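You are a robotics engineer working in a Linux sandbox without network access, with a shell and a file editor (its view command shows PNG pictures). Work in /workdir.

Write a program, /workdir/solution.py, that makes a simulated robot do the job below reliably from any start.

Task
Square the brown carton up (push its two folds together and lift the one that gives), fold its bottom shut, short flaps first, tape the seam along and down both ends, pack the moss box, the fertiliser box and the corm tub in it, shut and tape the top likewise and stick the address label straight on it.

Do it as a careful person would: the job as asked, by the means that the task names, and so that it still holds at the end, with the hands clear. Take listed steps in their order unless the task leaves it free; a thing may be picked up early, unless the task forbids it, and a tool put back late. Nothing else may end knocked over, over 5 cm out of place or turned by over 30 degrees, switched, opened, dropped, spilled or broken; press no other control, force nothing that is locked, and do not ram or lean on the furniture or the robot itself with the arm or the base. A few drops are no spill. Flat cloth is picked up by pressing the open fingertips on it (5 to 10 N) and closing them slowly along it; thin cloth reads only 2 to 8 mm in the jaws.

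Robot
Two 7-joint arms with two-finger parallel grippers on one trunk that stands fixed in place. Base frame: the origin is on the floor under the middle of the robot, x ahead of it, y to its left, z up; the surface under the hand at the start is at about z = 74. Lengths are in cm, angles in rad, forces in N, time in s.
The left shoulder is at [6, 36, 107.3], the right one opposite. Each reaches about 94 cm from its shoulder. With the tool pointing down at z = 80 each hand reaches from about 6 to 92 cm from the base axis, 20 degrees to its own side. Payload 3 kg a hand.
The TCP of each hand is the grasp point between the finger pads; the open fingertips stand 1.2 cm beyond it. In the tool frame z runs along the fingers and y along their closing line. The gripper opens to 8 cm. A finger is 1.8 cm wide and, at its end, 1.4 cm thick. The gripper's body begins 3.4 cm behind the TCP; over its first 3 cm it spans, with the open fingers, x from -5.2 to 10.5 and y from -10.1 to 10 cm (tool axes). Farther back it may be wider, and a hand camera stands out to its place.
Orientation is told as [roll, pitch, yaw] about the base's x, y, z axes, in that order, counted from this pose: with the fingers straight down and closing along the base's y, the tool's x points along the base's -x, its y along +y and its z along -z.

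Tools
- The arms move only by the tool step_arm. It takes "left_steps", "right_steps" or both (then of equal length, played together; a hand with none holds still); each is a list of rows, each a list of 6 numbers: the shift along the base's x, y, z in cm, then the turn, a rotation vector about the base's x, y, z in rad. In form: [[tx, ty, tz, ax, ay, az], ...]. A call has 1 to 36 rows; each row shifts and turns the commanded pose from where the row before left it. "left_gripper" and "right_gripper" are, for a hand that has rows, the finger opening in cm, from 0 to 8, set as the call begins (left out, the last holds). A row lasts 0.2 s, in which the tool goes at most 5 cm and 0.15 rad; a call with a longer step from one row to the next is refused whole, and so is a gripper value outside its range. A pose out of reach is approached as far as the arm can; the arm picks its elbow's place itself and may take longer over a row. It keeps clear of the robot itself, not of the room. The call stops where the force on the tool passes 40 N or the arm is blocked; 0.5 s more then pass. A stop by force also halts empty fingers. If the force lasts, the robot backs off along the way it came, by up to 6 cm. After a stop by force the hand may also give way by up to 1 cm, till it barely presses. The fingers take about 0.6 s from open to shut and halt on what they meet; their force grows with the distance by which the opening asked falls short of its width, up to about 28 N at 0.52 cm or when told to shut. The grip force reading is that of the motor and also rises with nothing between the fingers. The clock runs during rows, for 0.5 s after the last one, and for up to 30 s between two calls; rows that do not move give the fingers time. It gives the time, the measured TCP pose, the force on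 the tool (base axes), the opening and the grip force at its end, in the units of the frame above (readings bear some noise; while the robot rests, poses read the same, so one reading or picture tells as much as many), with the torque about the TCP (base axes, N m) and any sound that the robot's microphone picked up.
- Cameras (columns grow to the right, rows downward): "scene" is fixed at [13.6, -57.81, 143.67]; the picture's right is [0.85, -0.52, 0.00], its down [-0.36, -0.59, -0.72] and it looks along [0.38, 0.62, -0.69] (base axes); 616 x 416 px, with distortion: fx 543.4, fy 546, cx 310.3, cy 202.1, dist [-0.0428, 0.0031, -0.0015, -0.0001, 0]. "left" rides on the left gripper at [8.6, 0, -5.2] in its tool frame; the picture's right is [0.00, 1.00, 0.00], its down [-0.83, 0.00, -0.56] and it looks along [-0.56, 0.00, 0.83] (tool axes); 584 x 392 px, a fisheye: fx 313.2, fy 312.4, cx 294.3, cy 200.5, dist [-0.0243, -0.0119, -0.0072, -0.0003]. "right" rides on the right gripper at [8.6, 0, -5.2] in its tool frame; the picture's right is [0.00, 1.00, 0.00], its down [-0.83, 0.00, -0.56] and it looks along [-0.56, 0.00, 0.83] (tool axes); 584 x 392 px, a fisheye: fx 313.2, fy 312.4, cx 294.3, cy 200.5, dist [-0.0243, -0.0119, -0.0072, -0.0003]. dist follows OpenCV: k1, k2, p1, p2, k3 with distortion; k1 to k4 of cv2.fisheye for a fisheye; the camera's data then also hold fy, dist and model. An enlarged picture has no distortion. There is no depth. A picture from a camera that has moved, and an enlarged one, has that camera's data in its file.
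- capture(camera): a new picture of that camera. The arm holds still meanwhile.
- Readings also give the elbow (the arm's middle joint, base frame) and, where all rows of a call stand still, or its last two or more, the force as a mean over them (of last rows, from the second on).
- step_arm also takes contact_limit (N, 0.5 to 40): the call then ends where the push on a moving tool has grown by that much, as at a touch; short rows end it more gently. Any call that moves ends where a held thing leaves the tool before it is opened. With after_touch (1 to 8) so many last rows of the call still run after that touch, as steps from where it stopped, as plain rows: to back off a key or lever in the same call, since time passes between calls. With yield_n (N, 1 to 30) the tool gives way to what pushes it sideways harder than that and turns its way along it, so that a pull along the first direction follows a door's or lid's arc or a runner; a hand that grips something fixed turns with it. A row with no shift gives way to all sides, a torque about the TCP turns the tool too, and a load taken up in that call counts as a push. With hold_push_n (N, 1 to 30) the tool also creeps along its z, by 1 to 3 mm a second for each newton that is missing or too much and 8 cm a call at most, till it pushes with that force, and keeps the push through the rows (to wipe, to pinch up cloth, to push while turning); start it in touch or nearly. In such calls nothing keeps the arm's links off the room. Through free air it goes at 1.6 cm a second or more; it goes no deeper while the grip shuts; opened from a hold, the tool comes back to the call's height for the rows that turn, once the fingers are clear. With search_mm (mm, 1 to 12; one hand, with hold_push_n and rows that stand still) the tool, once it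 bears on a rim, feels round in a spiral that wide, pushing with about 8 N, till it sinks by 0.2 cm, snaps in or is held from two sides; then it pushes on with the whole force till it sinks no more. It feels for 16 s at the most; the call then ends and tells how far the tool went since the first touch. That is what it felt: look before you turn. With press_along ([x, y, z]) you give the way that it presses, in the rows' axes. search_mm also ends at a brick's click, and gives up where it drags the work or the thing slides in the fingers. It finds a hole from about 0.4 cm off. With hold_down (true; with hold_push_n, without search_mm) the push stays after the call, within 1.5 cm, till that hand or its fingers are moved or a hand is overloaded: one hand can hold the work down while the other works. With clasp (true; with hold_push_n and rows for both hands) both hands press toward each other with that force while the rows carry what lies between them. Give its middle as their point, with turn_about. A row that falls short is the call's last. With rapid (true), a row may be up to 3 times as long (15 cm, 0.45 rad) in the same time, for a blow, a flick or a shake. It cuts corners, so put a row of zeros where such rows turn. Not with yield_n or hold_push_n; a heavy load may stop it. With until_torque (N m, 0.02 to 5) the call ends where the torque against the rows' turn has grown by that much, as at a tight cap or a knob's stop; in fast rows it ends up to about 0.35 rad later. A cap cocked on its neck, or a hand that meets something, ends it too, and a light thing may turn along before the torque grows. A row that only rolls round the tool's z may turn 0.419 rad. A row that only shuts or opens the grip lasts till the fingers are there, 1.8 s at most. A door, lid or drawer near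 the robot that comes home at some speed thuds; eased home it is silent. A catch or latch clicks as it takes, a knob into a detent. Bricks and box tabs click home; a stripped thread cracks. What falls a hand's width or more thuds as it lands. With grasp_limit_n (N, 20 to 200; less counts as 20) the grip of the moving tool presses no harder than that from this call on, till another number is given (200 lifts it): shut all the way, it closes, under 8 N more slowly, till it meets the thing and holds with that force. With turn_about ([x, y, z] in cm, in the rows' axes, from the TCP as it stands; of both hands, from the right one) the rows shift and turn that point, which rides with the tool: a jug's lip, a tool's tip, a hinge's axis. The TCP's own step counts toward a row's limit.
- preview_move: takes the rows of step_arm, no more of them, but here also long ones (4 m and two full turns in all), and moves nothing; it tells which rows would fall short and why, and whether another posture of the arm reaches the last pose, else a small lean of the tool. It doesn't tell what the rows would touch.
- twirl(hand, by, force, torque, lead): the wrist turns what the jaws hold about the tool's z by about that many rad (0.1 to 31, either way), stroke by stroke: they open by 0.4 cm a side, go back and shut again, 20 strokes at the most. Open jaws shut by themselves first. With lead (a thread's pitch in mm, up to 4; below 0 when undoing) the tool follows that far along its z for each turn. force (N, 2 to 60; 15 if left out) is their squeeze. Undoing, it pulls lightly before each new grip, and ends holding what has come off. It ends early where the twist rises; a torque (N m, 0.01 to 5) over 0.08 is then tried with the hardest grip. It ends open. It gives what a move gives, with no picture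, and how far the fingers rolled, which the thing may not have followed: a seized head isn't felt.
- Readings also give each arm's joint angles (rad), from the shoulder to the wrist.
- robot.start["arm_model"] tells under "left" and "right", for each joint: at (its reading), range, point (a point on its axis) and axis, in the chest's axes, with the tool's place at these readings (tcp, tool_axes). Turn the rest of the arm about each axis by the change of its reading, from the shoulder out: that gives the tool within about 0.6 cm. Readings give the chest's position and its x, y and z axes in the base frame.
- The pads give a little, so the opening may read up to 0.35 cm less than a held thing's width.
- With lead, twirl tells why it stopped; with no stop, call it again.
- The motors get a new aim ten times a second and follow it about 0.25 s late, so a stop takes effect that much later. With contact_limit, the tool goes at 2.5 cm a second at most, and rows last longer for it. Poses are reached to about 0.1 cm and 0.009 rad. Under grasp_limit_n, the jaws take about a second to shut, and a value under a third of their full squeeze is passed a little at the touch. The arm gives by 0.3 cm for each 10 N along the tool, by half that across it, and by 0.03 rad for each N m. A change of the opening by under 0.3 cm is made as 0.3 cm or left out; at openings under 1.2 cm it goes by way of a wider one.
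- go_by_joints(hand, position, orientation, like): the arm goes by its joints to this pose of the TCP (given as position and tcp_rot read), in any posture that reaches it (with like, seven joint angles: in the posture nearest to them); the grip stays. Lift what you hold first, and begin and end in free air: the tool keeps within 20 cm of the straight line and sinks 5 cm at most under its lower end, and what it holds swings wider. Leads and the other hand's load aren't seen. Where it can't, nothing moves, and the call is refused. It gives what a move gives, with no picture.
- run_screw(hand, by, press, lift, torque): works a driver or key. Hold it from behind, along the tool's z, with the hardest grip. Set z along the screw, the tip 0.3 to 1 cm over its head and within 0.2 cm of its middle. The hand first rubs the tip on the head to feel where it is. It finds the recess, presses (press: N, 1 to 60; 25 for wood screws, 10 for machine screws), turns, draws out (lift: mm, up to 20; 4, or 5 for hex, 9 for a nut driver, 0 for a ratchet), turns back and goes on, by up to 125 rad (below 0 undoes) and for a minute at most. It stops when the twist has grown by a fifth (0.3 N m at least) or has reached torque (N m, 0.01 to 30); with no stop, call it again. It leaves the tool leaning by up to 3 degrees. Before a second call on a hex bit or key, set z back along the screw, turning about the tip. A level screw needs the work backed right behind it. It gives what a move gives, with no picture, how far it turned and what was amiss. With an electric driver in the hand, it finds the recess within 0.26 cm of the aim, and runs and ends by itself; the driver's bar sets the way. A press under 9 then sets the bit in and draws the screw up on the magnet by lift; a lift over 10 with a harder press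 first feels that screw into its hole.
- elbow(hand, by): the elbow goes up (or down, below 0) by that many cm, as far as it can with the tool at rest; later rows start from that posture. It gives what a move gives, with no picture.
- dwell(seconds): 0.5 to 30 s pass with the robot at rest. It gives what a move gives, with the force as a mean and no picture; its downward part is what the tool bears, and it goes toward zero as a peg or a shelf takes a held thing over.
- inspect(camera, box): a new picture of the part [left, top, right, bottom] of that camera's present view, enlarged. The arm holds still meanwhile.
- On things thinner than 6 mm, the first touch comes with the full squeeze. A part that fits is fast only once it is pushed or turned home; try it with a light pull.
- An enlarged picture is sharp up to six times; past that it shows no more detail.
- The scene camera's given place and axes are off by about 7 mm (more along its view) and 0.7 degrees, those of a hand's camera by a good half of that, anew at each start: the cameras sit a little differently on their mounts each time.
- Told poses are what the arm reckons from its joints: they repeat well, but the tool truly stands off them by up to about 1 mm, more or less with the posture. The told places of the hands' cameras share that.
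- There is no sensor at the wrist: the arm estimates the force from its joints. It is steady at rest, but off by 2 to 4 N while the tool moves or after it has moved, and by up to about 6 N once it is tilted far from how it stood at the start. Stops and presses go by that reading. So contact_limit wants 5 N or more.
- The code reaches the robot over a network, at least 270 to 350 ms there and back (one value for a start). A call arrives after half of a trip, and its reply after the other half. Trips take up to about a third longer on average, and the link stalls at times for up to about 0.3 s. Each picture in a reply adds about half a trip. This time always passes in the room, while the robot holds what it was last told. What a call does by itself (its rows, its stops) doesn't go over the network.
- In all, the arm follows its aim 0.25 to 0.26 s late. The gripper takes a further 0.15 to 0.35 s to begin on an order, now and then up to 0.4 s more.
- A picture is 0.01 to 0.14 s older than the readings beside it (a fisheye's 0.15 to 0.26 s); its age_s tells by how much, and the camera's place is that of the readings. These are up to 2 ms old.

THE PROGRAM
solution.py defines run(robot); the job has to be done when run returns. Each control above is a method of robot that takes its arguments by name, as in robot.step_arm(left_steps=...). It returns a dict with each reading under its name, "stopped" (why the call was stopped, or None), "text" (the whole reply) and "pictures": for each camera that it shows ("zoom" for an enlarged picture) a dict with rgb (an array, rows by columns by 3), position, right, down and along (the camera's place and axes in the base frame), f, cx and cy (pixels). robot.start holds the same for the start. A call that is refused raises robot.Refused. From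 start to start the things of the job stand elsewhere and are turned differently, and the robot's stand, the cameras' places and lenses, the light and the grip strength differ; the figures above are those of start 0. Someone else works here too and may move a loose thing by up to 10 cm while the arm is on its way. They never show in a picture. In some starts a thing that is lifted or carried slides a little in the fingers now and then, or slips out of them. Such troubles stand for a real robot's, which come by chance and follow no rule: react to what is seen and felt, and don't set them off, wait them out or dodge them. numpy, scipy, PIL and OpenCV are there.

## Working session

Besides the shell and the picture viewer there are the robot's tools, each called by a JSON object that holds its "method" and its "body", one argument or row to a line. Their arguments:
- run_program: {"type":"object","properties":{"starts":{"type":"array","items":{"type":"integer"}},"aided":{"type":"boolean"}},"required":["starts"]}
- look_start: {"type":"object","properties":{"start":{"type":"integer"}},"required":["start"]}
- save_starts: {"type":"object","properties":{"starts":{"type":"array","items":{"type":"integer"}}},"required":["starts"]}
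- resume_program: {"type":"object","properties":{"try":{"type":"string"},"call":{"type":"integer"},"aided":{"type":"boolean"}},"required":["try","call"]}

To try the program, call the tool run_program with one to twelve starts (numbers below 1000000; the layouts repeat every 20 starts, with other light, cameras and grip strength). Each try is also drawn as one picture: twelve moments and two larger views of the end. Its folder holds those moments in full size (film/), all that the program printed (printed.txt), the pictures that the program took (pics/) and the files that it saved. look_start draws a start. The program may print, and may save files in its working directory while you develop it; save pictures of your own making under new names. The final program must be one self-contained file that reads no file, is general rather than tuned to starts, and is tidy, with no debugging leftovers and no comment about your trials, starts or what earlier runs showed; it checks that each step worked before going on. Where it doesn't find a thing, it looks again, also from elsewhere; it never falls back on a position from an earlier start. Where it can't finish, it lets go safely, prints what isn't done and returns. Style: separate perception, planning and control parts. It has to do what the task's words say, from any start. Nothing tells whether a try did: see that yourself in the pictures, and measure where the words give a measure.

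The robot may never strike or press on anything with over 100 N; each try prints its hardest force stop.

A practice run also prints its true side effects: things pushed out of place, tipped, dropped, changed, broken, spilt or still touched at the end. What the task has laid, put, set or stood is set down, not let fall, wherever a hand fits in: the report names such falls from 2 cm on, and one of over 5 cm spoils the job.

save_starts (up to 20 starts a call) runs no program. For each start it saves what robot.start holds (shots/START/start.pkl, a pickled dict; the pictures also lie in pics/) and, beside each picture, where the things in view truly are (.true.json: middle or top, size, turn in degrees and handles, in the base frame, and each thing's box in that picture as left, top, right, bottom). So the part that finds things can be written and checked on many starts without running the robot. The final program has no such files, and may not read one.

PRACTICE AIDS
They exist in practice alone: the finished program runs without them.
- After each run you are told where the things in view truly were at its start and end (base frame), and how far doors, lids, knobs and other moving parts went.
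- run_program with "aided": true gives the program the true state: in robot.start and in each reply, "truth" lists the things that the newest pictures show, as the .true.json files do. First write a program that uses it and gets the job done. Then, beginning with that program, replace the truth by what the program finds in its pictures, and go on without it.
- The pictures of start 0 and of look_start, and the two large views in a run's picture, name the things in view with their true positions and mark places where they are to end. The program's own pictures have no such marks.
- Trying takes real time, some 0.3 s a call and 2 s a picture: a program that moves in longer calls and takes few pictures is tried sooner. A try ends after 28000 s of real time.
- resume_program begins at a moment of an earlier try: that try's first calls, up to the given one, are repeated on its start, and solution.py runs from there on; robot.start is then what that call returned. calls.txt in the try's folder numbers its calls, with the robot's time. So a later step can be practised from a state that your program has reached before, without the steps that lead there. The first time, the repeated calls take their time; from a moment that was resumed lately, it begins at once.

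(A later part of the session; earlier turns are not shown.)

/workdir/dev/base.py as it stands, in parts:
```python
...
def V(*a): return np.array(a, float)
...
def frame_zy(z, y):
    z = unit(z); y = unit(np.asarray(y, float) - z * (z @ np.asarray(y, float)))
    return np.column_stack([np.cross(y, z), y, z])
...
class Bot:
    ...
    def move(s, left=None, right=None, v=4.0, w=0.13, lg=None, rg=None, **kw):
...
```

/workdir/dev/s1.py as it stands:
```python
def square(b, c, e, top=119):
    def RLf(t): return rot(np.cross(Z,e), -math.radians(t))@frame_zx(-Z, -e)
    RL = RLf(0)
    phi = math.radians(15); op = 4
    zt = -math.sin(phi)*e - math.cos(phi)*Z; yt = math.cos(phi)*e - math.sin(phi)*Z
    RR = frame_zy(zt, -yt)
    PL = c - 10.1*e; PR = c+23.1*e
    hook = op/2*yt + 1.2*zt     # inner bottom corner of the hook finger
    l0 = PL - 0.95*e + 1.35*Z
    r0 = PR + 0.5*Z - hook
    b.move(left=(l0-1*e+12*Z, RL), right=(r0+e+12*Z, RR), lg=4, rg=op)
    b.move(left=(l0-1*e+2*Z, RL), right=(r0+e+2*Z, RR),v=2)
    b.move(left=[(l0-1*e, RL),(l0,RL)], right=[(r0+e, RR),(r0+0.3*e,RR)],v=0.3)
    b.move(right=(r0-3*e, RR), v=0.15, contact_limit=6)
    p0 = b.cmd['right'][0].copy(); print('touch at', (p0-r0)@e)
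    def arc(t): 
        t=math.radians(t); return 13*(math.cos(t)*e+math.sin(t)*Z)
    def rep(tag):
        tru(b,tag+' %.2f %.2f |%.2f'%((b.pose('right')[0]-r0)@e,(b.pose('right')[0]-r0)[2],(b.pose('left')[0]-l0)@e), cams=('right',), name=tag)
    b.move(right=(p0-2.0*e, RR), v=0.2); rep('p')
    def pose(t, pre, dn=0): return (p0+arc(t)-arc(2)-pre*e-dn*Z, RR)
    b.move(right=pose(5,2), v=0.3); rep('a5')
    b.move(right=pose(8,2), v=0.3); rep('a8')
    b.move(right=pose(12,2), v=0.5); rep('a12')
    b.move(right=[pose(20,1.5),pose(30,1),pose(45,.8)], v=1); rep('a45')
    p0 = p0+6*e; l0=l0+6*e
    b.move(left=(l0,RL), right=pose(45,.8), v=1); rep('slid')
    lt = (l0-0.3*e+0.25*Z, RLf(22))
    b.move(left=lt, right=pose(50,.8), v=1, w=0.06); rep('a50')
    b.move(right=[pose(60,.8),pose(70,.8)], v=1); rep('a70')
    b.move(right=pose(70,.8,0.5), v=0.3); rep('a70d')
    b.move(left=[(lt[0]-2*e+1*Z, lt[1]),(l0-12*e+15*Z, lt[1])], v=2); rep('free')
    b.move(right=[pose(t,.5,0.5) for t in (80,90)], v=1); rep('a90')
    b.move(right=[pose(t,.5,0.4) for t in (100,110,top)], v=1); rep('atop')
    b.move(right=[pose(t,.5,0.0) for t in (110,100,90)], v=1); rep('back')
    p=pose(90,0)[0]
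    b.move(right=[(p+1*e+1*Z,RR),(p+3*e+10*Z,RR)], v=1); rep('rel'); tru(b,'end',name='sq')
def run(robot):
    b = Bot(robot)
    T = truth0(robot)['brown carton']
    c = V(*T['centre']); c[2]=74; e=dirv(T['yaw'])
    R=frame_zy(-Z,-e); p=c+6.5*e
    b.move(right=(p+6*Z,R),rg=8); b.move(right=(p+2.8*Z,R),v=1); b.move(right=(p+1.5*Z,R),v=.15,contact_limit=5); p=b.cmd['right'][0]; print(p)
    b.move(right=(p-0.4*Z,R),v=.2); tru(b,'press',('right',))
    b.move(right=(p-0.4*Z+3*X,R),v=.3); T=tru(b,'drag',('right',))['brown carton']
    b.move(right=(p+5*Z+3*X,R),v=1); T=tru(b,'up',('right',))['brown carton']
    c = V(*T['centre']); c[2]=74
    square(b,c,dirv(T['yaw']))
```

```bash
/workdir/lg 3 0.7 p_right a12_right a70_right atop_right rel_right sq_scene
```

```text
stopped: stopped in row 5 (right hand): the force on the tool changed by as much as was asked; the 
[ 44.42 -14.9   76.43]
## press C[46.3, -8.7, 74.2] y-107.0 t0 BW=178 LW=2 RW=2  FL [0.2, -0.2, -0.2] FR [-3.5, -1.2, 12.1]
## drag C[49.2, -8.7, 74.2] y-107.0 t0 BW=178 LW=2 RW=2  FL [0.0, -0.3, -0.5] FR [-5.7, 0.2, 11.5]
## up C[49.2, -8.7, 74.2] y-107.0 t0 BW=178 LW=2 RW=2  FL [-0.2, -0.2, -0.4] FR [1.3, -0.5, -0.1]
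stopped: stopped in row 8 (right hand): the force on the tool changed by as much as was asked; the 
touch at -0.37815160090744326
## p -1.58 -0.09 |-1.00 C[49.5, -7.6, 74.2] y-107.0 t0 BW=178 LW=2 RW=2  FL [4.4, 16.6, 2.0] FR [-5.4, -20.9, 1.9]
## a5 -1.65 0.61 |-1.06 C[49.5, -7.5, 74.4] y-107.0 t1 BW=178 LW=2 RW=2  FL [4.8, 17.8, 1.9] FR [-4.9, -22.0, -0.5]
## a8 -1.72 1.24 |-1.07 C[49.5, -7.5, 74.6] y-107.0 t2 BW=178 LW=2 RW=2  FL [4.8, 18.4, 2.2] FR [-5.8, -20.0, 0.3]
## a12 -1.80 2.12 |-1.11 C[49.5, -7.4, 74.8] y-107.0 t4 BW=178 LW=2 RW=2  FL [5.2, 19.1, 2.7] FR [-5.7, -20.8, -0.1]
stopped: stopped in row 9 (right hand): the force on the tool passed its limit at 41 N (the reading
## a45 -4.09 8.92 |-1.35 C[49.6, -7.3, 77.4] y-106.0 t19 BW=178 LW=2 RW=2  FL [-1.2, -0.9, -0.3] FR [0.8, -0.5, -2.1]
## slid 1.06 8.65 |-1.36 C[47.9, -12.6, 77.4] y-107.0 t19 BW=178 LW=2 RW=2  FL [0.0, 0.8, 0.0] FR [1.2, 1.7, -1.1]
## a50 0.23 9.46 |-1.62 C[47.9, -12.5, 77.7] y-107.0 t21 BW=178 LW=2 RW=2  FL [-0.2, -1.7, 0.7] FR [-0.1, -1.2, -0.3]
## a70 -3.07 12.00 |-2.30 C[48.6, -11.0, 78.6] y-107.0 t26 BW=178 LW=2 RW=2  FL [2.9, 11.1, 5.0] FR [-4.5, -19.6, 8.0]
## a70d -2.98 11.58 |-2.34 C[48.6, -10.9, 78.5] y-107.0 t26 BW=178 LW=2 RW=2  FL [2.8, 11.7, 5.7] FR [-6.0, -20.4, 11.2]
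## free -3.66 11.18 |-13.33 C[48.9, -9.5, 78.3] y-107.0 t24 BW=178 LW=2 RW=2  FL [0.6, -0.9, -2.4] FR [1.0, 0.5, 1.0]
## a90 -7.80 11.90 |-13.33 C[49.9, -5.7, 78.5] y-107.0 t26 BW=178 LW=2 RW=2  FL [0.1, -0.9, -2.1] FR [2.0, -1.2, -0.3]
## atop -14.09 10.49 |-13.32 C[50.8, 0.6, 78.1] y-103.0 t23 BW=178 LW=2 RW=2  FL [0.4, -0.7, -1.3] FR [1.0, -2.7, -0.1]
## back -7.85 12.56 |-13.33 C[50.5, 0.1, 74.2] y-103.0 t0 BW=178 LW=2 RW=2  FL [0.4, -0.8, -0.8] FR [0.2, 0.9, -0.9]
## rel -4.29 22.56 |-13.33 C[50.5, 0.1, 74.2] y-103.0 t0 BW=178 LW=2 RW=2  FL [0.1, -1.2, -0.7] FR [2.0, -0.9, -0.1]
## end C[50.5, 0.1, 74.2] y-103.0 t0 BW=178 LW=2 RW=2  FL [0.1, -1.2, -0.7] FR [2.0, -0.9, -0.1]
```

```bash
cd /workdir
python3 - <<'EOF'
s=open('dev/s1.py').read()
s=s.replace("RL = RLf(0)","RL = RLf(6)")
s=s.replace("l0 = PL - 0.95*e + 1.35*Z","le = lambda R: R@V(-0.85,0,1.2)\n    l0 = PL - 0.1*e + 0.28*Z - le(RL)")
s=s.replace("r0 = PR + 0.5*Z - hook","r0 = PR + 0.85*Z - hook")
s=s.replace("lt = (l0-0.3*e+0.25*Z, RLf(22))","lt = (l0+le(RL)+0.65*Z+0.4*e-le(RLf(25)), RLf(25))")
s=s.replace("""    b.move(right=[pose(60,.8),pose(70,.8)], v=1); rep('a70')
    b.move(right=pose(70,.8,0.5), v=0.3); rep('a70d')
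""","""    b.move(right=[pose(55,.8),pose(62,.6,0.7),pose(70,.6,0.8),pose(77,.6,0.8)], v=1); rep('a70')
    b.move(right=pose(77,.6,1.1), v=0.3); rep('a70d')
""")
s=s.replace("pose(t,.5,0.5) for t in (80,90)","pose(t,.5,1.1) for t in (83,90)").replace("pose(t,.5,0.4) for t in (100,110,top)","pose(t,.5,1.0) for t in (100,110,top)").replace("pose(t,.5,0.0) for t in (110,100,90)","pose(t,.5,0.6) for t in (110,100,90)")
a=s.index("    R=frame_zy(-Z,-e); p=c+6.5*e"); bb=s.index("    square(b,c,dirv")
s=s[:a]+s[bb:]
open('dev/s1.py','w').write(s)
EOF
./mk dev/base.py dev/s1.py
```

```text
(no output)
```

{"method": "run_program", "body": {
  "starts": [16],
  "aided": true
}}

```text
start 16: the program ran to its end; ended at 52 s after 33 calls; force stops 0; side effects: none; picture: runs/011_start16/film.png
truly, at the start (base frame, cm): brown carton middle [46.3, -8.7, 74.2], turned -107.0 degrees; moss box middle [50.7, 20.8, 76.0], turned -178.0 degrees; brown carton inside top [42.5, -7.5, 80.8], turned -107.0 degrees; fertiliser box middle [50.4, 8.2, 75.5], turned 41.0 degrees; corm tub middle [40.1, 19.6, 76.6], turned 119.0 degrees; address label middle [63.3, 18.0, 81.5], turned -85.0 degrees; brown carton back top flap middle [50.1, -23.4, 75.0], turned to 0.0 degrees (shut 90.0, open 0.0); brown carton right top flap middle [48.7, -26.6, 74.4], turned to -0.0 degrees (shut 90.0, open 0.0); brown carton back wall middle [42.6, -21.1, 75.0], turned to 178.0 degrees (shut 90.0, open 0.0); label feeder middle [67.2, 18.3, 77.7], turned -85.0 degrees; brown carton front top flap middle [53.9, -11.0, 74.2], turned to 0.0 degrees (shut 90.0, open 0.0); brown carton right wall middle [41.5, -24.5, 74.4], turned to 2.0 degrees (shut 90.0, open 0.0); brown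 carton left top flap middle [54.5, -7.5, 74.8], turned to 0.0 degrees (shut 90.0, open 0.0); green tape gun middle [51.8, -42.9, 76.9], turned 2.0 degrees; brown carton left wall middle [47.3, -5.3, 74.8], turned to 2.0 degrees (shut 90.0, open 0.0); brown carton back bottom flap middle [35.0, -18.8, 75.0], turned to 0.0 degrees (shut 90.0, open 0.0)
truly, at the end (base frame, cm): brown carton middle [46.0, -10.4, 74.2], turned -107.0 degrees; moss box middle [50.7, 20.8, 76.0], turned -178.0 degrees; brown carton inside top [42.2, -9.2, 80.8], turned -107.0 degrees; fertiliser box middle [50.5, 8.7, 75.5], turned 41.0 degrees; corm tub middle [40.1, 19.6, 76.6], turned 119.0 degrees; address label middle [63.3, 18.0, 81.5], turned -85.0 degrees; brown carton left wall middle [48.2, -3.3, 80.3], turned to 64.8 degrees (shut 90.0, open 0.0); brown carton back wall middle [44.4, -15.6, 86.3], turned to 115.2 degrees (shut 90.0, open 0.0); brown carton left bottom flap middle [41.1, -1.1, 80.3], turned to 0.0 degrees (shut 90.0, open 0.0); brown carton left top flap middle [55.4, -5.5, 80.3], turned to 0.0 degrees (shut 90.0, open 0.0); brown carton back bottom flap middle [36.9, -13.3, 86.3], turned to 0.0 degrees (shut 90.0, open 0.0); brown carton back top flap middle [51.9, -18.0, 86.3], turned to 0.0 degrees (shut 90.0, open 0.0); brown carton right wall middle [42.2, -22.7, 80.2], turned to 64.8 degrees (shut 90.0, open 0.0); brown carton right bottom flap middle [35.1, -20.5, 80.2], turned to -0.0 degrees (shut 90.0, open 0.0); brown carton right top flap middle [49.4, -24.9, 80.2], turned to -0.0 degrees (shut 90.0, open 0.0); label feeder middle [67.2, 18.3, 77.7], turned -85.0 degrees
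truly, parts that move: brown carton back top flap turns from 90 (shut) to 0 (open) degrees: 0 at the start, 0 to 0 on the way, 0 at the end; brown carton right top flap turns from 90 (shut) to 0 (open) degrees: -0 at the start, -0 to -0 on the way, -0 at the end; brown carton back wall turns from 90 (shut) to 0 (open) degrees: 178 at the start, 59.4 to 178 on the way, 115.2 at the end; brown carton front top flap turns from 90 (shut) to 0 (open) degrees: 0 at the start, 0 to 0.3 on the way, 0.3 at the end; brown carton right wall turns from 90 (shut) to 0 (open) degrees: 2 at the start, 2 to 120.6 on the way, 64.8 at the end; brown carton left top flap turns from 90 (shut) to 0 (open) degrees: 0 at the start, 0 to 0 on the way, 0 at the end; brown carton left wall turns from 90 (shut) to 0 (open) degrees: 2 at the start, 2 to 120.6 on the way, 64.8 at the end; brown carton back bottom flap turns from 90 (shut) to 0 (open) degrees: 0 at the start, 0 to 0 on the way, 0 at the end
```

```bash
/workdir/lg 3 0.7 p_right a12_right a70_right atop_right rel_right sq_scene
```

```text
stopped: stopped in row 8 (right hand): the force on the tool changed by as much as was asked; the 
touch at -0.5325002860728625
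## p -1.64 0.02 |-1.02 C[46.8, -7.5, 74.2] y-107.0 t0 BW=178 LW=2 RW=2  FL [3.4, 16.6, 0.7] FR [-5.1, -21.6, 3.0]
## a5 -1.69 0.62 |-1.06 C[46.7, -7.5, 74.2] y-107.0 t0 BW=175.3 LW=4.7 RW=4.7  FL [3.6, 17.5, 0.1] FR [-4.5, -19.4, -0.4]
## a8 -1.77 1.34 |-1.07 C[46.7, -7.5, 74.2] y-107.0 t0 BW=172 LW=8 RW=8  FL [3.7, 17.7, -0.2] FR [-3.9, -19.7, 1.1]
## a12 -1.97 2.26 |-1.11 C[46.7, -7.5, 74.2] y-107.0 t0 BW=168.1 LW=11.9 RW=11.9  FL [3.5, 18.1, -0.1] FR [-4.6, -20.2, 2.0]
## a45 -4.88 8.89 |-0.58 C[46.5, -8.1, 74.2] y-107.0 t0 BW=133.7 LW=46.3 RW=46.3  FL [1.5, 9.6, -2.0] FR [-4.0, -9.7, 5.5]
## slid 1.12 8.86 |-0.60 C[44.8, -13.9, 74.2] y-107.0 t0 BW=133.6 LW=46.4 RW=46.4  FL [3.3, 11.4, -0.8] FR [-0.8, -8.2, 7.4]
## a50 0.35 9.69 |-0.48 C[44.8, -14.1, 74.8] y-107.0 t3 BW=124.6 LW=55.4 RW=55.4  FL [-0.3, 9.3, 7.6] FR [-3.0, -9.6, 7.5]
## a70 -4.62 12.07 |-0.66 C[44.9, -14.2, 74.9] y-107.0 t4 BW=99.1 LW=81 RW=81  FL [1.1, 13.6, 11.9] FR [-7.2, -17.6, 21.6]
## a70d -4.62 12.06 |-0.66 C[44.9, -14.2, 74.9] y-107.0 t4 BW=99.2 LW=80.8 RW=80.8  FL [1.7, 13.4, 11.7] FR [-8.0, -16.5, 30.4]
## free -4.92 12.14 |-12.19 C[44.9, -14.1, 74.2] y-107.0 t0 BW=102 LW=78 RW=78  FL [0.1, -2.0, -1.0] FR [-3.6, -9.2, 30.5]
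## a90 -7.96 12.47 |-12.16 C[45.0, -14.1, 74.2] y-107.0 t0 BW=88.1 LW=91.9 RW=91.9  FL [-0.1, -2.0, -0.7] FR [0.1, -3.1, 29.5]
## atop -14.19 10.02 |-12.16 C[45.1, -13.2, 74.2] y-107.0 t0 BW=59.5 LW=120.5 RW=120.5  FL [-0.6, -2.5, -0.1] FR [1.0, -1.3, 2.1]
## back -7.91 12.01 |-12.16 C[46.0, -10.4, 74.2] y-107.0 t0 BW=104 LW=76 RW=76  FL [-0.8, -1.9, 0.0] FR [1.3, 0.8, 0.2]
## rel -4.42 22.58 |-12.17 C[46.0, -10.4, 74.2] y-107.0 t0 BW=115.2 LW=64.8 RW=64.8  FL [-1.1, -1.0, -0.1] FR [0.7, -0.3, 0.9]
## end C[46.0, -10.4, 74.2] y-107.0 t0 BW=115.2 LW=64.8 RW=64.8  FL [-1.1, -1.0, -0.1] FR [0.7, -0.3, 0.9]
```

```bash
cd /workdir; ls dev runs; cat dev/base.py; cat dev/s1.py; cat mk last lg
```

```text
dev:
base.py
cam.py
e1.py
e2.py
e3.py
e4.py
kin.py
off.py
s1.py
t1.py
tile.py

runs:
002_start5
003_start18
004_start0
005_start16
006_start16
007_start16
008_start16
009_start16
010_start16
011_start16
import math
import numpy as np
import cv2
from scipy.spatial.transform import Rotation as Rot

R_DOWN = np.diag([-1.0, 1.0, -1.0])
def V(*a): return np.array(a, float)
def unit(v):
    v = np.asarray(v, float); return v / np.linalg.norm(v)
def rot(axis, a): return Rot.from_rotvec(unit(axis) * a).as_matrix()
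def rx(d): return rot([1,0,0], math.radians(d))
def ry(d): return rot([0,1,0], math.radians(d))
def rz(d): return rot([0,0,1], math.radians(d))
def rpy2R(r): return Rot.from_euler('xyz', r).as_matrix() @ R_DOWN
def R2rpy(R): return Rot.from_matrix(R @ R_DOWN.T).as_euler('xyz')
def rvec(R): return Rot.from_matrix(R).as_rotvec()
def frame_zx(z, x):
    z = unit(z); x = unit(np.asarray(x, float) - z * (z @ np.asarray(x, float)))
    return np.column_stack([x, np.cross(z, x), z])
def frame_zy(z, y):
    z = unit(z); y = unit(np.asarray(y, float) - z * (z @ np.asarray(y, float)))
    return np.column_stack([np.cross(y, z), y, z])
CAM_P = V(8.6, 0, -5.2)
CAM_R = np.column_stack([V(0,1,0), V(-0.8272,0,-0.562), V(-0.562,0,0.8272)])
def look_pose(eye, target, down):
    z = unit(np.asarray(target, float) - eye)
    C = frame_zy(z, down)
    R = C @ CAM_R.T
    u,_,vt = np.linalg.svd(R); R = u@vt
    return np.asarray(eye, float) - R @ CAM_P, R

class Bot:
    def __init__(s, robot):
        s.r = robot; s.last = robot.start; s.n = 0
        s.cmd = {h: s.pose(h) for h in ('left', 'right')}
    def pose(s, h):
        return V(*s.last[h + '_position']), rpy2R(s.last[h + '_tcp_rot'])
    def force(s, h): return V(*s.last[h + '_ft_force'])
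    def show(s, tag=''):
        L = s.last
        print(tag, 't=%.1f' % L['t'], 'STOP' if L.get('stopped') else '')
        for h in ('left', 'right'):
            print('   ', h[0], L[h + '_position'], L[h + '_tcp_rot'], 'F', L[h + '_ft_force'], 'op', L[h + '_opening'], L[h + '_grip_force'], 'q', np.round(L[h + '_joint angles'], 2).tolist())
    def move(s, left=None, right=None, v=4.0, w=0.13, lg=None, rg=None, **kw):
        paths = {}
        for h, p in (('left', left), ('right', right)):
            if p is not None:
                paths[h] = [s.cmd[h]] + (list(p) if isinstance(p, list) else [p])
        m = max(len(p) for p in paths.values())
        rows = {h: [] for h in paths}
        for i in range(m - 1):
            d = {}
            for h, p in paths.items():
                a, b = p[min(i, len(p) - 1)], p[min(i + 1, len(p) - 1)]
                d[h] = (np.asarray(b[0], float) - a[0], rvec(b[1] @ a[1].T))
            n = max(1, *[math.ceil(max(np.linalg.norm(t) / v, np.linalg.norm(r) / w) - 1e-6) for t, r in d.values()])
            for h, (t, r) in d.items():
                rows[h] += [[float(x) for x in np.r_[t, r] / n]] * n
        N = len(next(iter(rows.values())))
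        for k in range(0, N, 36):
            a = {h + '_steps': rows[h][k:k + 36] for h in rows}
            if lg is not None: a['left_gripper'] = lg
            if rg is not None: a['right_gripper'] = rg
            s.last = s.r.step_arm(**a, **kw)
            if s.last['stopped']:
                for h in paths: s.cmd[h] = s.pose(h)
                print('stopped:', s.last['stopped'][:90])
                return False
        for h, p in paths.items(): s.cmd[h] = (np.asarray(p[-1][0], float), p[-1][1])
        return True
    def joints(s, h, p, R, like=None):
        kw = {} if like is None else {'like': [float(x) for x in like]}
        s.last = s.r.go_by_joints(hand=h, position=[float(x) for x in p], orientation=[float(x) for x in R2rpy(R)], **kw)
        s.cmd[h] = s.pose(h)
    def snap(s, cam, name=None, box=None):
        rep = s.r.capture(camera=cam) if box is None else s.r.inspect(camera=cam, box=[int(b) for b in box])
        pic = rep['pictures'][cam if box is None else 'zoom']
        if name:
            import pickle
            cv2.imwrite(name + '.png', pic['rgb'][:, :, ::-1])
            pickle.dump({'pic': pic, 'last': {k: v for k, v in s.last.items() if k != 'pictures'}, 'truth': rep.get('truth')}, open(name + '.pkl', 'wb'))
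        return pic

def tru(b, tag='', cams=('scene',), name=None):
    T = {}
    for c in cams:
        rep = b.r.capture(camera=c)
        for x in rep.get('truth') or []: T[x['name']] = x
        if name: cv2.imwrite('%s_%s.png' % (name, c), rep['pictures'][c]['rgb'][:, :, ::-1])
    s = ''
    for n, x in sorted(T.items()):
        if n == 'brown carton': s += 'C%s y%s t%s ' % (x['centre'], x['yaw'], x['tilt'])
        elif 'now' in x: s += ''.join(w[0] for w in n.split()[2:]).upper() + '=%g ' % x['now']
        elif not any(k in n for k in ('moss', 'fert', 'corm', 'label', 'gun', 'leaflet', 'post', 'inside', 'pot')): s += '[%s %s]' % (n, x)
    L = b.last
    print('##', tag, s, 'FL', L['left_ft_force'], 'FR', L['right_ft_force'])
    return T
def truth0(robot):
    return {x['name']: x for x in robot.start['truth']}

_print = print
def print(*a):
    with open('log.txt', 'a') as f: _print(*a, file=f)
X, Y, Z = np.eye(3)
def dirv(d): return V(math.cos(math.radians(d)), math.sin(math.radians(d)), 0)
def guntruth(b, tag, cam='right', name=None):
    rep = b.r.capture(camera=cam)
    if name: cv2.imwrite(name + '.png', rep['pictures'][cam]['rgb'][:, :, ::-1])
    g = [x for x in rep.get('truth') or [] if 'tape' in x['name']]
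    p, R = b.pose('right'); L = b.last
    print('##', tag, [(x['name'][:12], np.round((V(*x['centre']) - p) @ R, 1).tolist(), x['yaw'], x['tilt']) for x in g], 'F', L['right_ft_force'], 'M', L['right_moment'], 'op', L['right_opening'], L['right_grip_force'], [l for l in L['text'].split('\n') if 'sound' in l or 'hear' in l])
def square(b, c, e, top=119):
    def RLf(t): return rot(np.cross(Z,e), -math.radians(t))@frame_zx(-Z, -e)
    RL = RLf(6)
    phi = math.radians(15); op = 4
    zt = -math.sin(phi)*e - math.cos(phi)*Z; yt = math.cos(phi)*e - math.sin(phi)*Z
    RR = frame_zy(zt, -yt)
    PL = c - 10.1*e; PR = c+23.1*e
    hook = op/2*yt + 1.2*zt     # inner bottom corner of the hook finger
    le = lambda R: R@V(-0.85,0,1.2)
    l0 = PL - 0.1*e + 0.28*Z - le(RL)
    r0 = PR + 0.85*Z - hook
    b.move(left=(l0-1*e+12*Z, RL), right=(r0+e+12*Z, RR), lg=4, rg=op)
    b.move(left=(l0-1*e+2*Z, RL), right=(r0+e+2*Z, RR),v=2)
    b.move(left=[(l0-1*e, RL),(l0,RL)], right=[(r0+e, RR),(r0+0.3*e,RR)],v=0.3)
    b.move(right=(r0-3*e, RR), v=0.15, contact_limit=6)
    p0 = b.cmd['right'][0].copy(); print('touch at', (p0-r0)@e)
    def arc(t): 
        t=math.radians(t); return 13*(math.cos(t)*e+math.sin(t)*Z)
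    def rep(tag):
        tru(b,tag+' %.2f %.2f |%.2f'%((b.pose('right')[0]-r0)@e,(b.pose('right')[0]-r0)[2],(b.pose('left')[0]-l0)@e), cams=('right',), name=tag)
    b.move(right=(p0-2.0*e, RR), v=0.2); rep('p')
    def pose(t, pre, dn=0): return (p0+arc(t)-arc(2)-pre*e-dn*Z, RR)
    b.move(right=pose(5,2), v=0.3); rep('a5')
    b.move(right=pose(8,2), v=0.3); rep('a8')
    b.move(right=pose(12,2), v=0.5); rep('a12')
    b.move(right=[pose(20,1.5),pose(30,1),pose(45,.8)], v=1); rep('a45')
    p0 = p0+6*e; l0=l0+6*e
    b.move(left=(l0,RL), right=pose(45,.8), v=1); rep('slid')
    lt = (l0+le(RL)+0.65*Z+0.4*e-le(RLf(25)), RLf(25))
    b.move(left=lt, right=pose(50,.8), v=1, w=0.06); rep('a50')
    b.move(right=[pose(55,.8),pose(62,.6,0.7),pose(70,.6,0.8),pose(77,.6,0.8)], v=1); rep('a70')
    b.move(right=pose(77,.6,1.1), v=0.3); rep('a70d')
    b.move(left=[(lt[0]-2*e+1*Z, lt[1]),(l0-12*e+15*Z, lt[1])], v=2); rep('free')
    b.move(right=[pose(t,.5,1.1) for t in (83,90)], v=1); rep('a90')
    b.move(right=[pose(t,.5,1.0) for t in (100,110,top)], v=1); rep('atop')
    b.move(right=[pose(t,.5,0.6) for t in (110,100,90)], v=1); rep('back')
    p=pose(90,0)[0]
    b.move(right=[(p+1*e+1*Z,RR),(p+3*e+10*Z,RR)], v=1); rep('rel'); tru(b,'end',name='sq')
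def run(robot):
    b = Bot(robot)
    T = truth0(robot)['brown carton']
    c = V(*T['centre']); c[2]=74; e=dirv(T['yaw'])
    square(b,c,dirv(T['yaw']))
#!/bin/bash
cd /workdir; cat "$@" > solution.py
#!/bin/bash
ls -d /workdir/runs/* | sort | tail -${1:-1} | head -1
#!/bin/bash
cd $(/workdir/last); cat log.txt | sed -E 's/[A-Z]{3}=-?0(\.[0-9])? //g' | cut -c1-240
if [ $# -gt 0 ]; then c=$1; s=$2; shift; shift; python3 /workdir/dev/tile.py /tmp/a.png $c $s $(for f in "$@"; do echo $f.png; done); fi
```

```bash
cd /workdir; cat dev/kin.py dev/cam.py; cat dev/off.py; cat dev/e4.py; cat shots/16/pics/*scene.true.json 2>/dev/null | head -80
```

```text
class Arm:
    """Kinematics of one arm, from the joint axes that the robot reports."""
    def __init__(self, model, chest, axes):
        A = np.array(axes, float).T
        self.q0 = np.array(model['at'])
        self.lo, self.hi = np.array(model['range']).T
        self.point = np.array(model['point']) @ A.T + chest
        axis = np.array(model['axis']) @ A.T
        self.axis = axis / np.linalg.norm(axis, axis=1)[:, None]
        self.tcp = A @ np.array(model['tcp']) + chest
        u, _, vt = np.linalg.svd(A @ np.array(model['tool_axes']).T)
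        self.tool = u @ vt
        self.K = np.array([[[0, -z, y], [z, 0, -x], [-y, x, 0]] for x, y, z in self.axis])
        self.K2 = self.K @ self.K

    def fk(self, q):
        d = np.asarray(q) - self.q0
        turns = np.eye(3) + np.sin(d)[:, None, None] * self.K + (1 - np.cos(d))[:, None, None] * self.K2
        R, t = np.eye(3), np.zeros(3)
        points, axes = np.zeros((7, 3)), np.zeros((7, 3))
        for i in range(7):
            points[i], axes[i] = R @ self.point[i] + t, R @ self.axis[i]
            R = R @ turns[i]
            t = points[i] - R @ self.point[i]
        return R @ self.tcp + t, R @ self.tool, points, axes

    def ik(self, p, R, q, margin=0.08, steps=40, centre=0.15):
        q = np.array(q, float)
        mid, half = (self.lo + self.hi) / 2, (self.hi - self.lo) / 2
        for k in range(steps):
            tp, tR, points, axes = self.fk(q)
            err = np.r_[(p - tp) / 30, rvec(R @ tR.T)]
            size = np.linalg.norm(err)
            if size < 1e-3 and k > 3:
                break
            J = np.vstack([np.cross(axes, tp - points).T / 30, axes.T])
            near = (q - mid) / half
            W = 1 / (1 + 20 * near ** 8)
            Jp = (J * W).T @ np.linalg.inv((J * W) @ J.T + 1e-4 * np.eye(6))
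            drift = -centre * near ** 5 if k < steps - 6 else np.zeros(7)
            dq = Jp @ err + drift - Jp @ (J @ drift)
            q = np.clip(q + dq * min(1, 0.4 / (np.abs(dq).max() + 1e-9)), self.lo + margin, self.hi - margin)
        tp, tR, _, _ = self.fk(q)
        return q, np.linalg.norm(np.r_[(p - tp) / 30, rvec(R @ tR.T)]) < 0.01

    def room(self, q):
        return float(np.minimum(q - self.lo, self.hi - q).min())
import numpy as np, cv2, pickle
def axes(pic):
    C=np.column_stack([pic['right'],pic['down'],pic['along']]).astype(float)
    u,_,vt=np.linalg.svd(C); return u@vt
def project(pic,P):
    P=np.asarray(P,float); q=(P-np.asarray(pic['position']))@axes(pic)
    x,y,z=q[...,0],q[...,1],q[...,2]
    m=pic.get('model'); k=pic.get('dist')
    if m=='fisheye':
        r=np.hypot(x,y)+1e-12; th=np.arctan2(r,z); t2=th*th
        d=th*(1+t2*(k[0]+t2*(k[1]+t2*(k[2]+t2*k[3])))); a,b=x/r*d,y/r*d
    else:
        a,b=x/z,y/z
        if m=='radial':
            r2=a*a+b*b; g=1+r2*(k[0]+r2*(k[1]+r2*k[4]))
            a,b=a*g+2*k[2]*a*b+k[3]*(r2+2*a*a),b*g+k[2]*(r2+2*b*b)+2*k[3]*a*b
    return np.stack([pic['f']*a+pic['cx'],pic.get('fy',pic['f'])*b+pic['cy']],-1)
def ray(pic,uv):
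    uv=np.asarray(uv,float); a=(uv[...,0]-pic['cx'])/pic['f']; b=(uv[...,1]-pic['cy'])/pic.get('fy',pic['f'])
    m=pic.get('model'); k=pic.get('dist')
    if m=='fisheye':
        d=np.hypot(a,b)+1e-12; th=d.copy()
        for _ in range(12):
            t2=th*th; th=d/(1+t2*(k[0]+t2*(k[1]+t2*(k[2]+t2*k[3]))))
        q=np.stack([a/d*np.sin(th),b/d*np.sin(th),np.cos(th)],-1)
    else:
        if m=='radial':
            a0,b0=a,b
            for _ in range(8):
                r2=a*a+b*b; g=1+r2*(k[0]+r2*(k[1]+r2*k[4]))
                a,b=(a0-2*k[2]*a*b-k[3]*(r2+2*a*a))/g,(b0-k[2]*(r2+2*b*b)-2*k[3]*a*b)/g
        q=np.stack([a,b,np.ones_like(a)],-1); q/=np.linalg.norm(q,axis=-1,keepdims=True)
    return q@axes(pic).T
def ortho(pic,o,e1,e2,r1,r2,res):
    s=np.arange(r1[0],r1[1],res); t=np.arange(r2[1],r2[0],-res)
    S,T=np.meshgrid(s,t); P=np.asarray(o)+S[...,None]*np.asarray(e1)+T[...,None]*np.asarray(e2)
    uv=project(pic,P).astype(np.float32)
    im=cv2.remap(pic['rgb'][:,:,::-1].copy(),uv[...,0],uv[...,1],cv2.INTER_CUBIC)
    return im
def grid(im,r1,r2,res,step=1):
    im=im.copy()
    for s in range(int(np.ceil(r1[0])),int(r1[1])+1):
        if s%step: continue
        x=int((s-r1[0])/res); cv2.line(im,(x,0),(x,8),(0,255,255),1); cv2.putText(im,str(s),(x+1,20),0,0.35,(0,255,255),1)
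        for t in range(int(np.ceil(r2[0])),int(r2[1])+1):
            if t%step==0: cv2.circle(im,(x,int((r2[1]-t)/res)),1,(255,255,0),-1)
    for t in range(int(np.ceil(r2[0])),int(r2[1])+1):
        if t%step==0: cv2.putText(im,str(t),(0,int((r2[1]-t)/res)+4),0,0.35,(0,255,255),1)
    return im
def load(f): return pickle.load(open(f,'rb'))
import pickle,json,sys,os
D=os.path.dirname(os.path.abspath(__file__))
exec(open(D+'/base.py').read().split('_print = print')[0]); exec(open(D+'/kin.py').read())
S0=pickle.load(open(D+'/../shots/0/start.pkl','rb'))
ARM={h:Arm(S0['arm_model'][h],V(*S0['chest position']),S0['chest axes']) for h in ('left','right')}
X,Y,Z=np.eye(3)
rng=np.random.default_rng(0)
def best(h,path,n=12):
    a=ARM[h]; out=(-1,None)
    for i in range(n):
        q=a.q0 if i==0 else np.clip(a.q0+rng.normal(0,[.7,.5,.7,.4,1.3,.8,1.8]),a.lo+.1,a.hi-.1)
        qs=[]
        for p,R in path:
            q,ok=a.ik(p,R,q)
            if not ok or (qs and np.abs(q-qs[-1]).max()>1.0) or a.fk(q)[2][3][2]<95: break
            qs.append(q)
        else:
            m=min(a.room(q) for q in qs)
            if m>out[0]: out=(m,qs)
    return out
def run(robot):
    b = Bot(robot)
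    T = truth0(robot); G = T['green tape gun']; C = T['brown carton']
    g = V(*G['centre']); u = dirv(G['yaw']); v = np.cross(Z,u)
    gu = -5.0
    P = g + gu*u - 1.8*v; R = frame_zx(-Z, u)
    b.move(right=(P+20*Z,rz(90)@R_DOWN), rg=6)
    b.move(right=(P+10*Z,R), rg=6)
    b.move(right=(P+1*Z,R), v=2); b.move(right=(P,R), v=0.4)
    b.move(right=(P,R), rg=0); b.last=robot.dwell(seconds=1); guntruth(b,'shut', name='g0')
    b.move(right=(P+15*Z,R), v=1); b.move(right=(P+25*Z,R), v=2); b.last=robot.dwell(seconds=1); guntruth(b,'lift25', name='g2')
    tt = [x for x in robot.capture(camera='scene')['truth'] if 'gun' in x['name']][0]; print(tt)
    be = math.radians(tt['tilt'])
    ut = V(math.cos(be),0,math.sin(be)); vt = V(0,-1,0); Gt = np.column_stack([ut,vt,np.cross(ut,vt)])
    def gp(roller,d,lean):
        l=math.radians(lean); u=-(math.cos(l)*Z+math.sin(l)*d); v=-(math.cos(l)*d-math.sin(l)*Z); w=np.cross(u,v)
        return roller-(14.15-gu)*u+3.25*v, np.column_stack([u,v,w])@Gt.T
    c = V(*C['centre']); e = dirv(C['yaw']); c[2]=75.2+1.2
    b.move(left=look_pose(V(32,8,84), c+10*e, Z))
    s = c+4*e
    b.move(right=(V(50,-30,112),R)); b.show()
    b.joints('right',*gp(s+10*Z,e,15)); b.show(); guntruth(b,'over', 'scene', name='g3'); b.snap('left','l3')
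    b.move(right=gp(s+2*Z,e,15), v=2); b.last=robot.dwell(seconds=1); guntruth(b,'near','scene')
    b.move(right=gp(s-1*Z,e,15), v=0.15, contact_limit=5); print(b.cmd['right'][0]-gp(s,e,15)[0]); guntruth(b,'touch','left')
    p,R = b.cmd['right']
    b.move(right=(p-0.3*Z,R), v=0.2); guntruth(b,'press','left',name='l4')
    for k in range(1,4):
        b.move(right=(p-0.3*Z+4*k*e,R), v=0.5); guntruth(b,'roll','left',name='l5%d'%k)
    tru(b,'x',name='s')
    b.move(right=(p+4*Z+12*e,R), v=0.5); guntruth(b,'up','left',name='l6'); b.snap('left','l6z',[220,130,370,280]); b.snap('right','r6')
{"time_s": 0.0, "things": [{"name": "brown carton", "centre": [46.3, -8.7, 74.2], "size": [20.0, 9.1, 0.4], "yaw": -107.0, "tilt": 0, "foot_top_z": [74.0, 74.3]}, {"name": "moss box", "centre": [50.7, 20.8, 76.0], "size": [4.5, 9.5, 4.0], "yaw": -178.0, "tilt": 0, "foot_top_z": [74.0, 78.0], "box": [221, 126, 266, 172]}, {"name": "brown carton inside", "top": [42.5, -7.5, 80.8], "size": [18.8, 11.8], "yaw": -107.0}, {"name": "fertiliser box", "centre": [50.4, 8.2, 75.5], "size": [7.0, 4.0, 3.0], "yaw": 41.0, "tilt": 0, "foot_top_z": [74.0, 77.0], "box": [261, 165, 292, 203]}, {"name": "corm tub", "centre": [40.1, 19.6, 76.6], "size": [5.1, 5.1, 5.2], "yaw": 119.0, "tilt": 0, "foot_top_z": [74.0, 79.1], "box": [184, 150, 213, 187]}, {"name": "address label", "centre": [63.3, 18.0, 81.5], "size": [5.6, 8.6, 0.0], "yaw": -85.0, "tilt": 0, "foot_top_z": [81.4, 81.6], "box": [277, 97, 327, 125]}, {"name": "brown carton back top flap", "centre": [50.1, -23.4, 75.0], "handles": [[52.5, -24.1, 75.0]], "moves": "turns", "axis": [0.29, 0.96, 0.0], "pivot": [46.9, -22.4, 75.0], "now": 0.0, "shut_open": [90.0, 0.0], "box": [346, 245, 440, 352]}, {"name": "brown carton right top flap", "centre": [48.7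, -26.6, 74.4], "handles": [[51.1, -27.4, 74.4]], "moves": "turns", "axis": [-0.29, -0.96, 0.03], "pivot": [45.5, -25.7, 74.4], "now": -0.0, "shut_open": [90.0, 0.0], "box": [399, 340, 437, 354]}, {"name": "brown carton back wall", "centre": [42.6, -21.1, 75.0], "moves": "turns", "axis": [-0.96, 0.29, 0.0], "pivot": [39.7, -30.7, 74.8], "now": 178.0, "shut_open": [90.0, 0.0], "box": [293, 254, 400, 375]}, {"name": "label feeder", "centre": [67.2, 18.3, 77.7], "size": [12.0, 11.8, 7.5], "yaw": -85.0, "tilt": 0, "foot_top_z": [74.0, 81.5], "box": [279, 83, 357, 155]}, {"name": "brown carton front top flap", "centre": [53.9, -11.0, 74.2], "handles": [[56.2, -11.7, 74.2]], "moves": "turns", "axis": [-0.29, -0.96, 0.0], "pivot": [50.7, -10.0, 74.2], "now": 0.0, "shut_open": [90.0, 0.0], "box": [346, 200, 380, 255]}, {"name": "brown carton right wall", "centre": [41.5, -24.5, 74.4], "moves": "turns", "axis": [-0.96, 0.29, 0.0], "pivot": [43.4, -18.3, 74.3], "now": 2.0, "shut_open": [90.0, 0.0], "box": [341, 356, 397, 376]}, {"name": "brown carton left top flap", "centre": [54.5, -7.5, 74.8], "handles": [[56.9, -8.2, 74.8]], "moves": "turns", "axis": [0.29, 0.96, -0.03], "pivot": [51.3, -6.5, 74.8], "now": 0.0, "shut_open": [90.0, 0.0], "box": [317, 199, 379, 254]}, {"name": "green tape gun", "centre": [51.8, -42.9, 76.9], "size": [30.7, 12.5, 5.8], "yaw": 2.0, "tilt": 0, "foot_top_z": [74.0, 79.8], "handles": [[42.5, -44.9, 76.9]], "box": [453, 309, 606, 420]}, {"name": "brown carton left wall", "centre": [47.3, -5.3, 74.8], "moves": "turns", "axis": [-0.96, 0.29, 0.0], "pivot": [45.4, -11.5, 74.8], "now": 2.0, "shut_open": [90.0, 0.0], "box": [272, 205, 343, 267]}, {"name": "brown carton back bottom flap", "centre": [35.0, -18.8, 75.0], "handles": [[31.7, -21.2, 75.0]], "moves":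 "turns", "axis": [-0.29, -0.96, 0.0], "pivot": [38.2, -19.8, 75.0], "now": 0.0, "shut_open": [90.0, 0.0], "box": [255, 270, 338, 388]}]}
```

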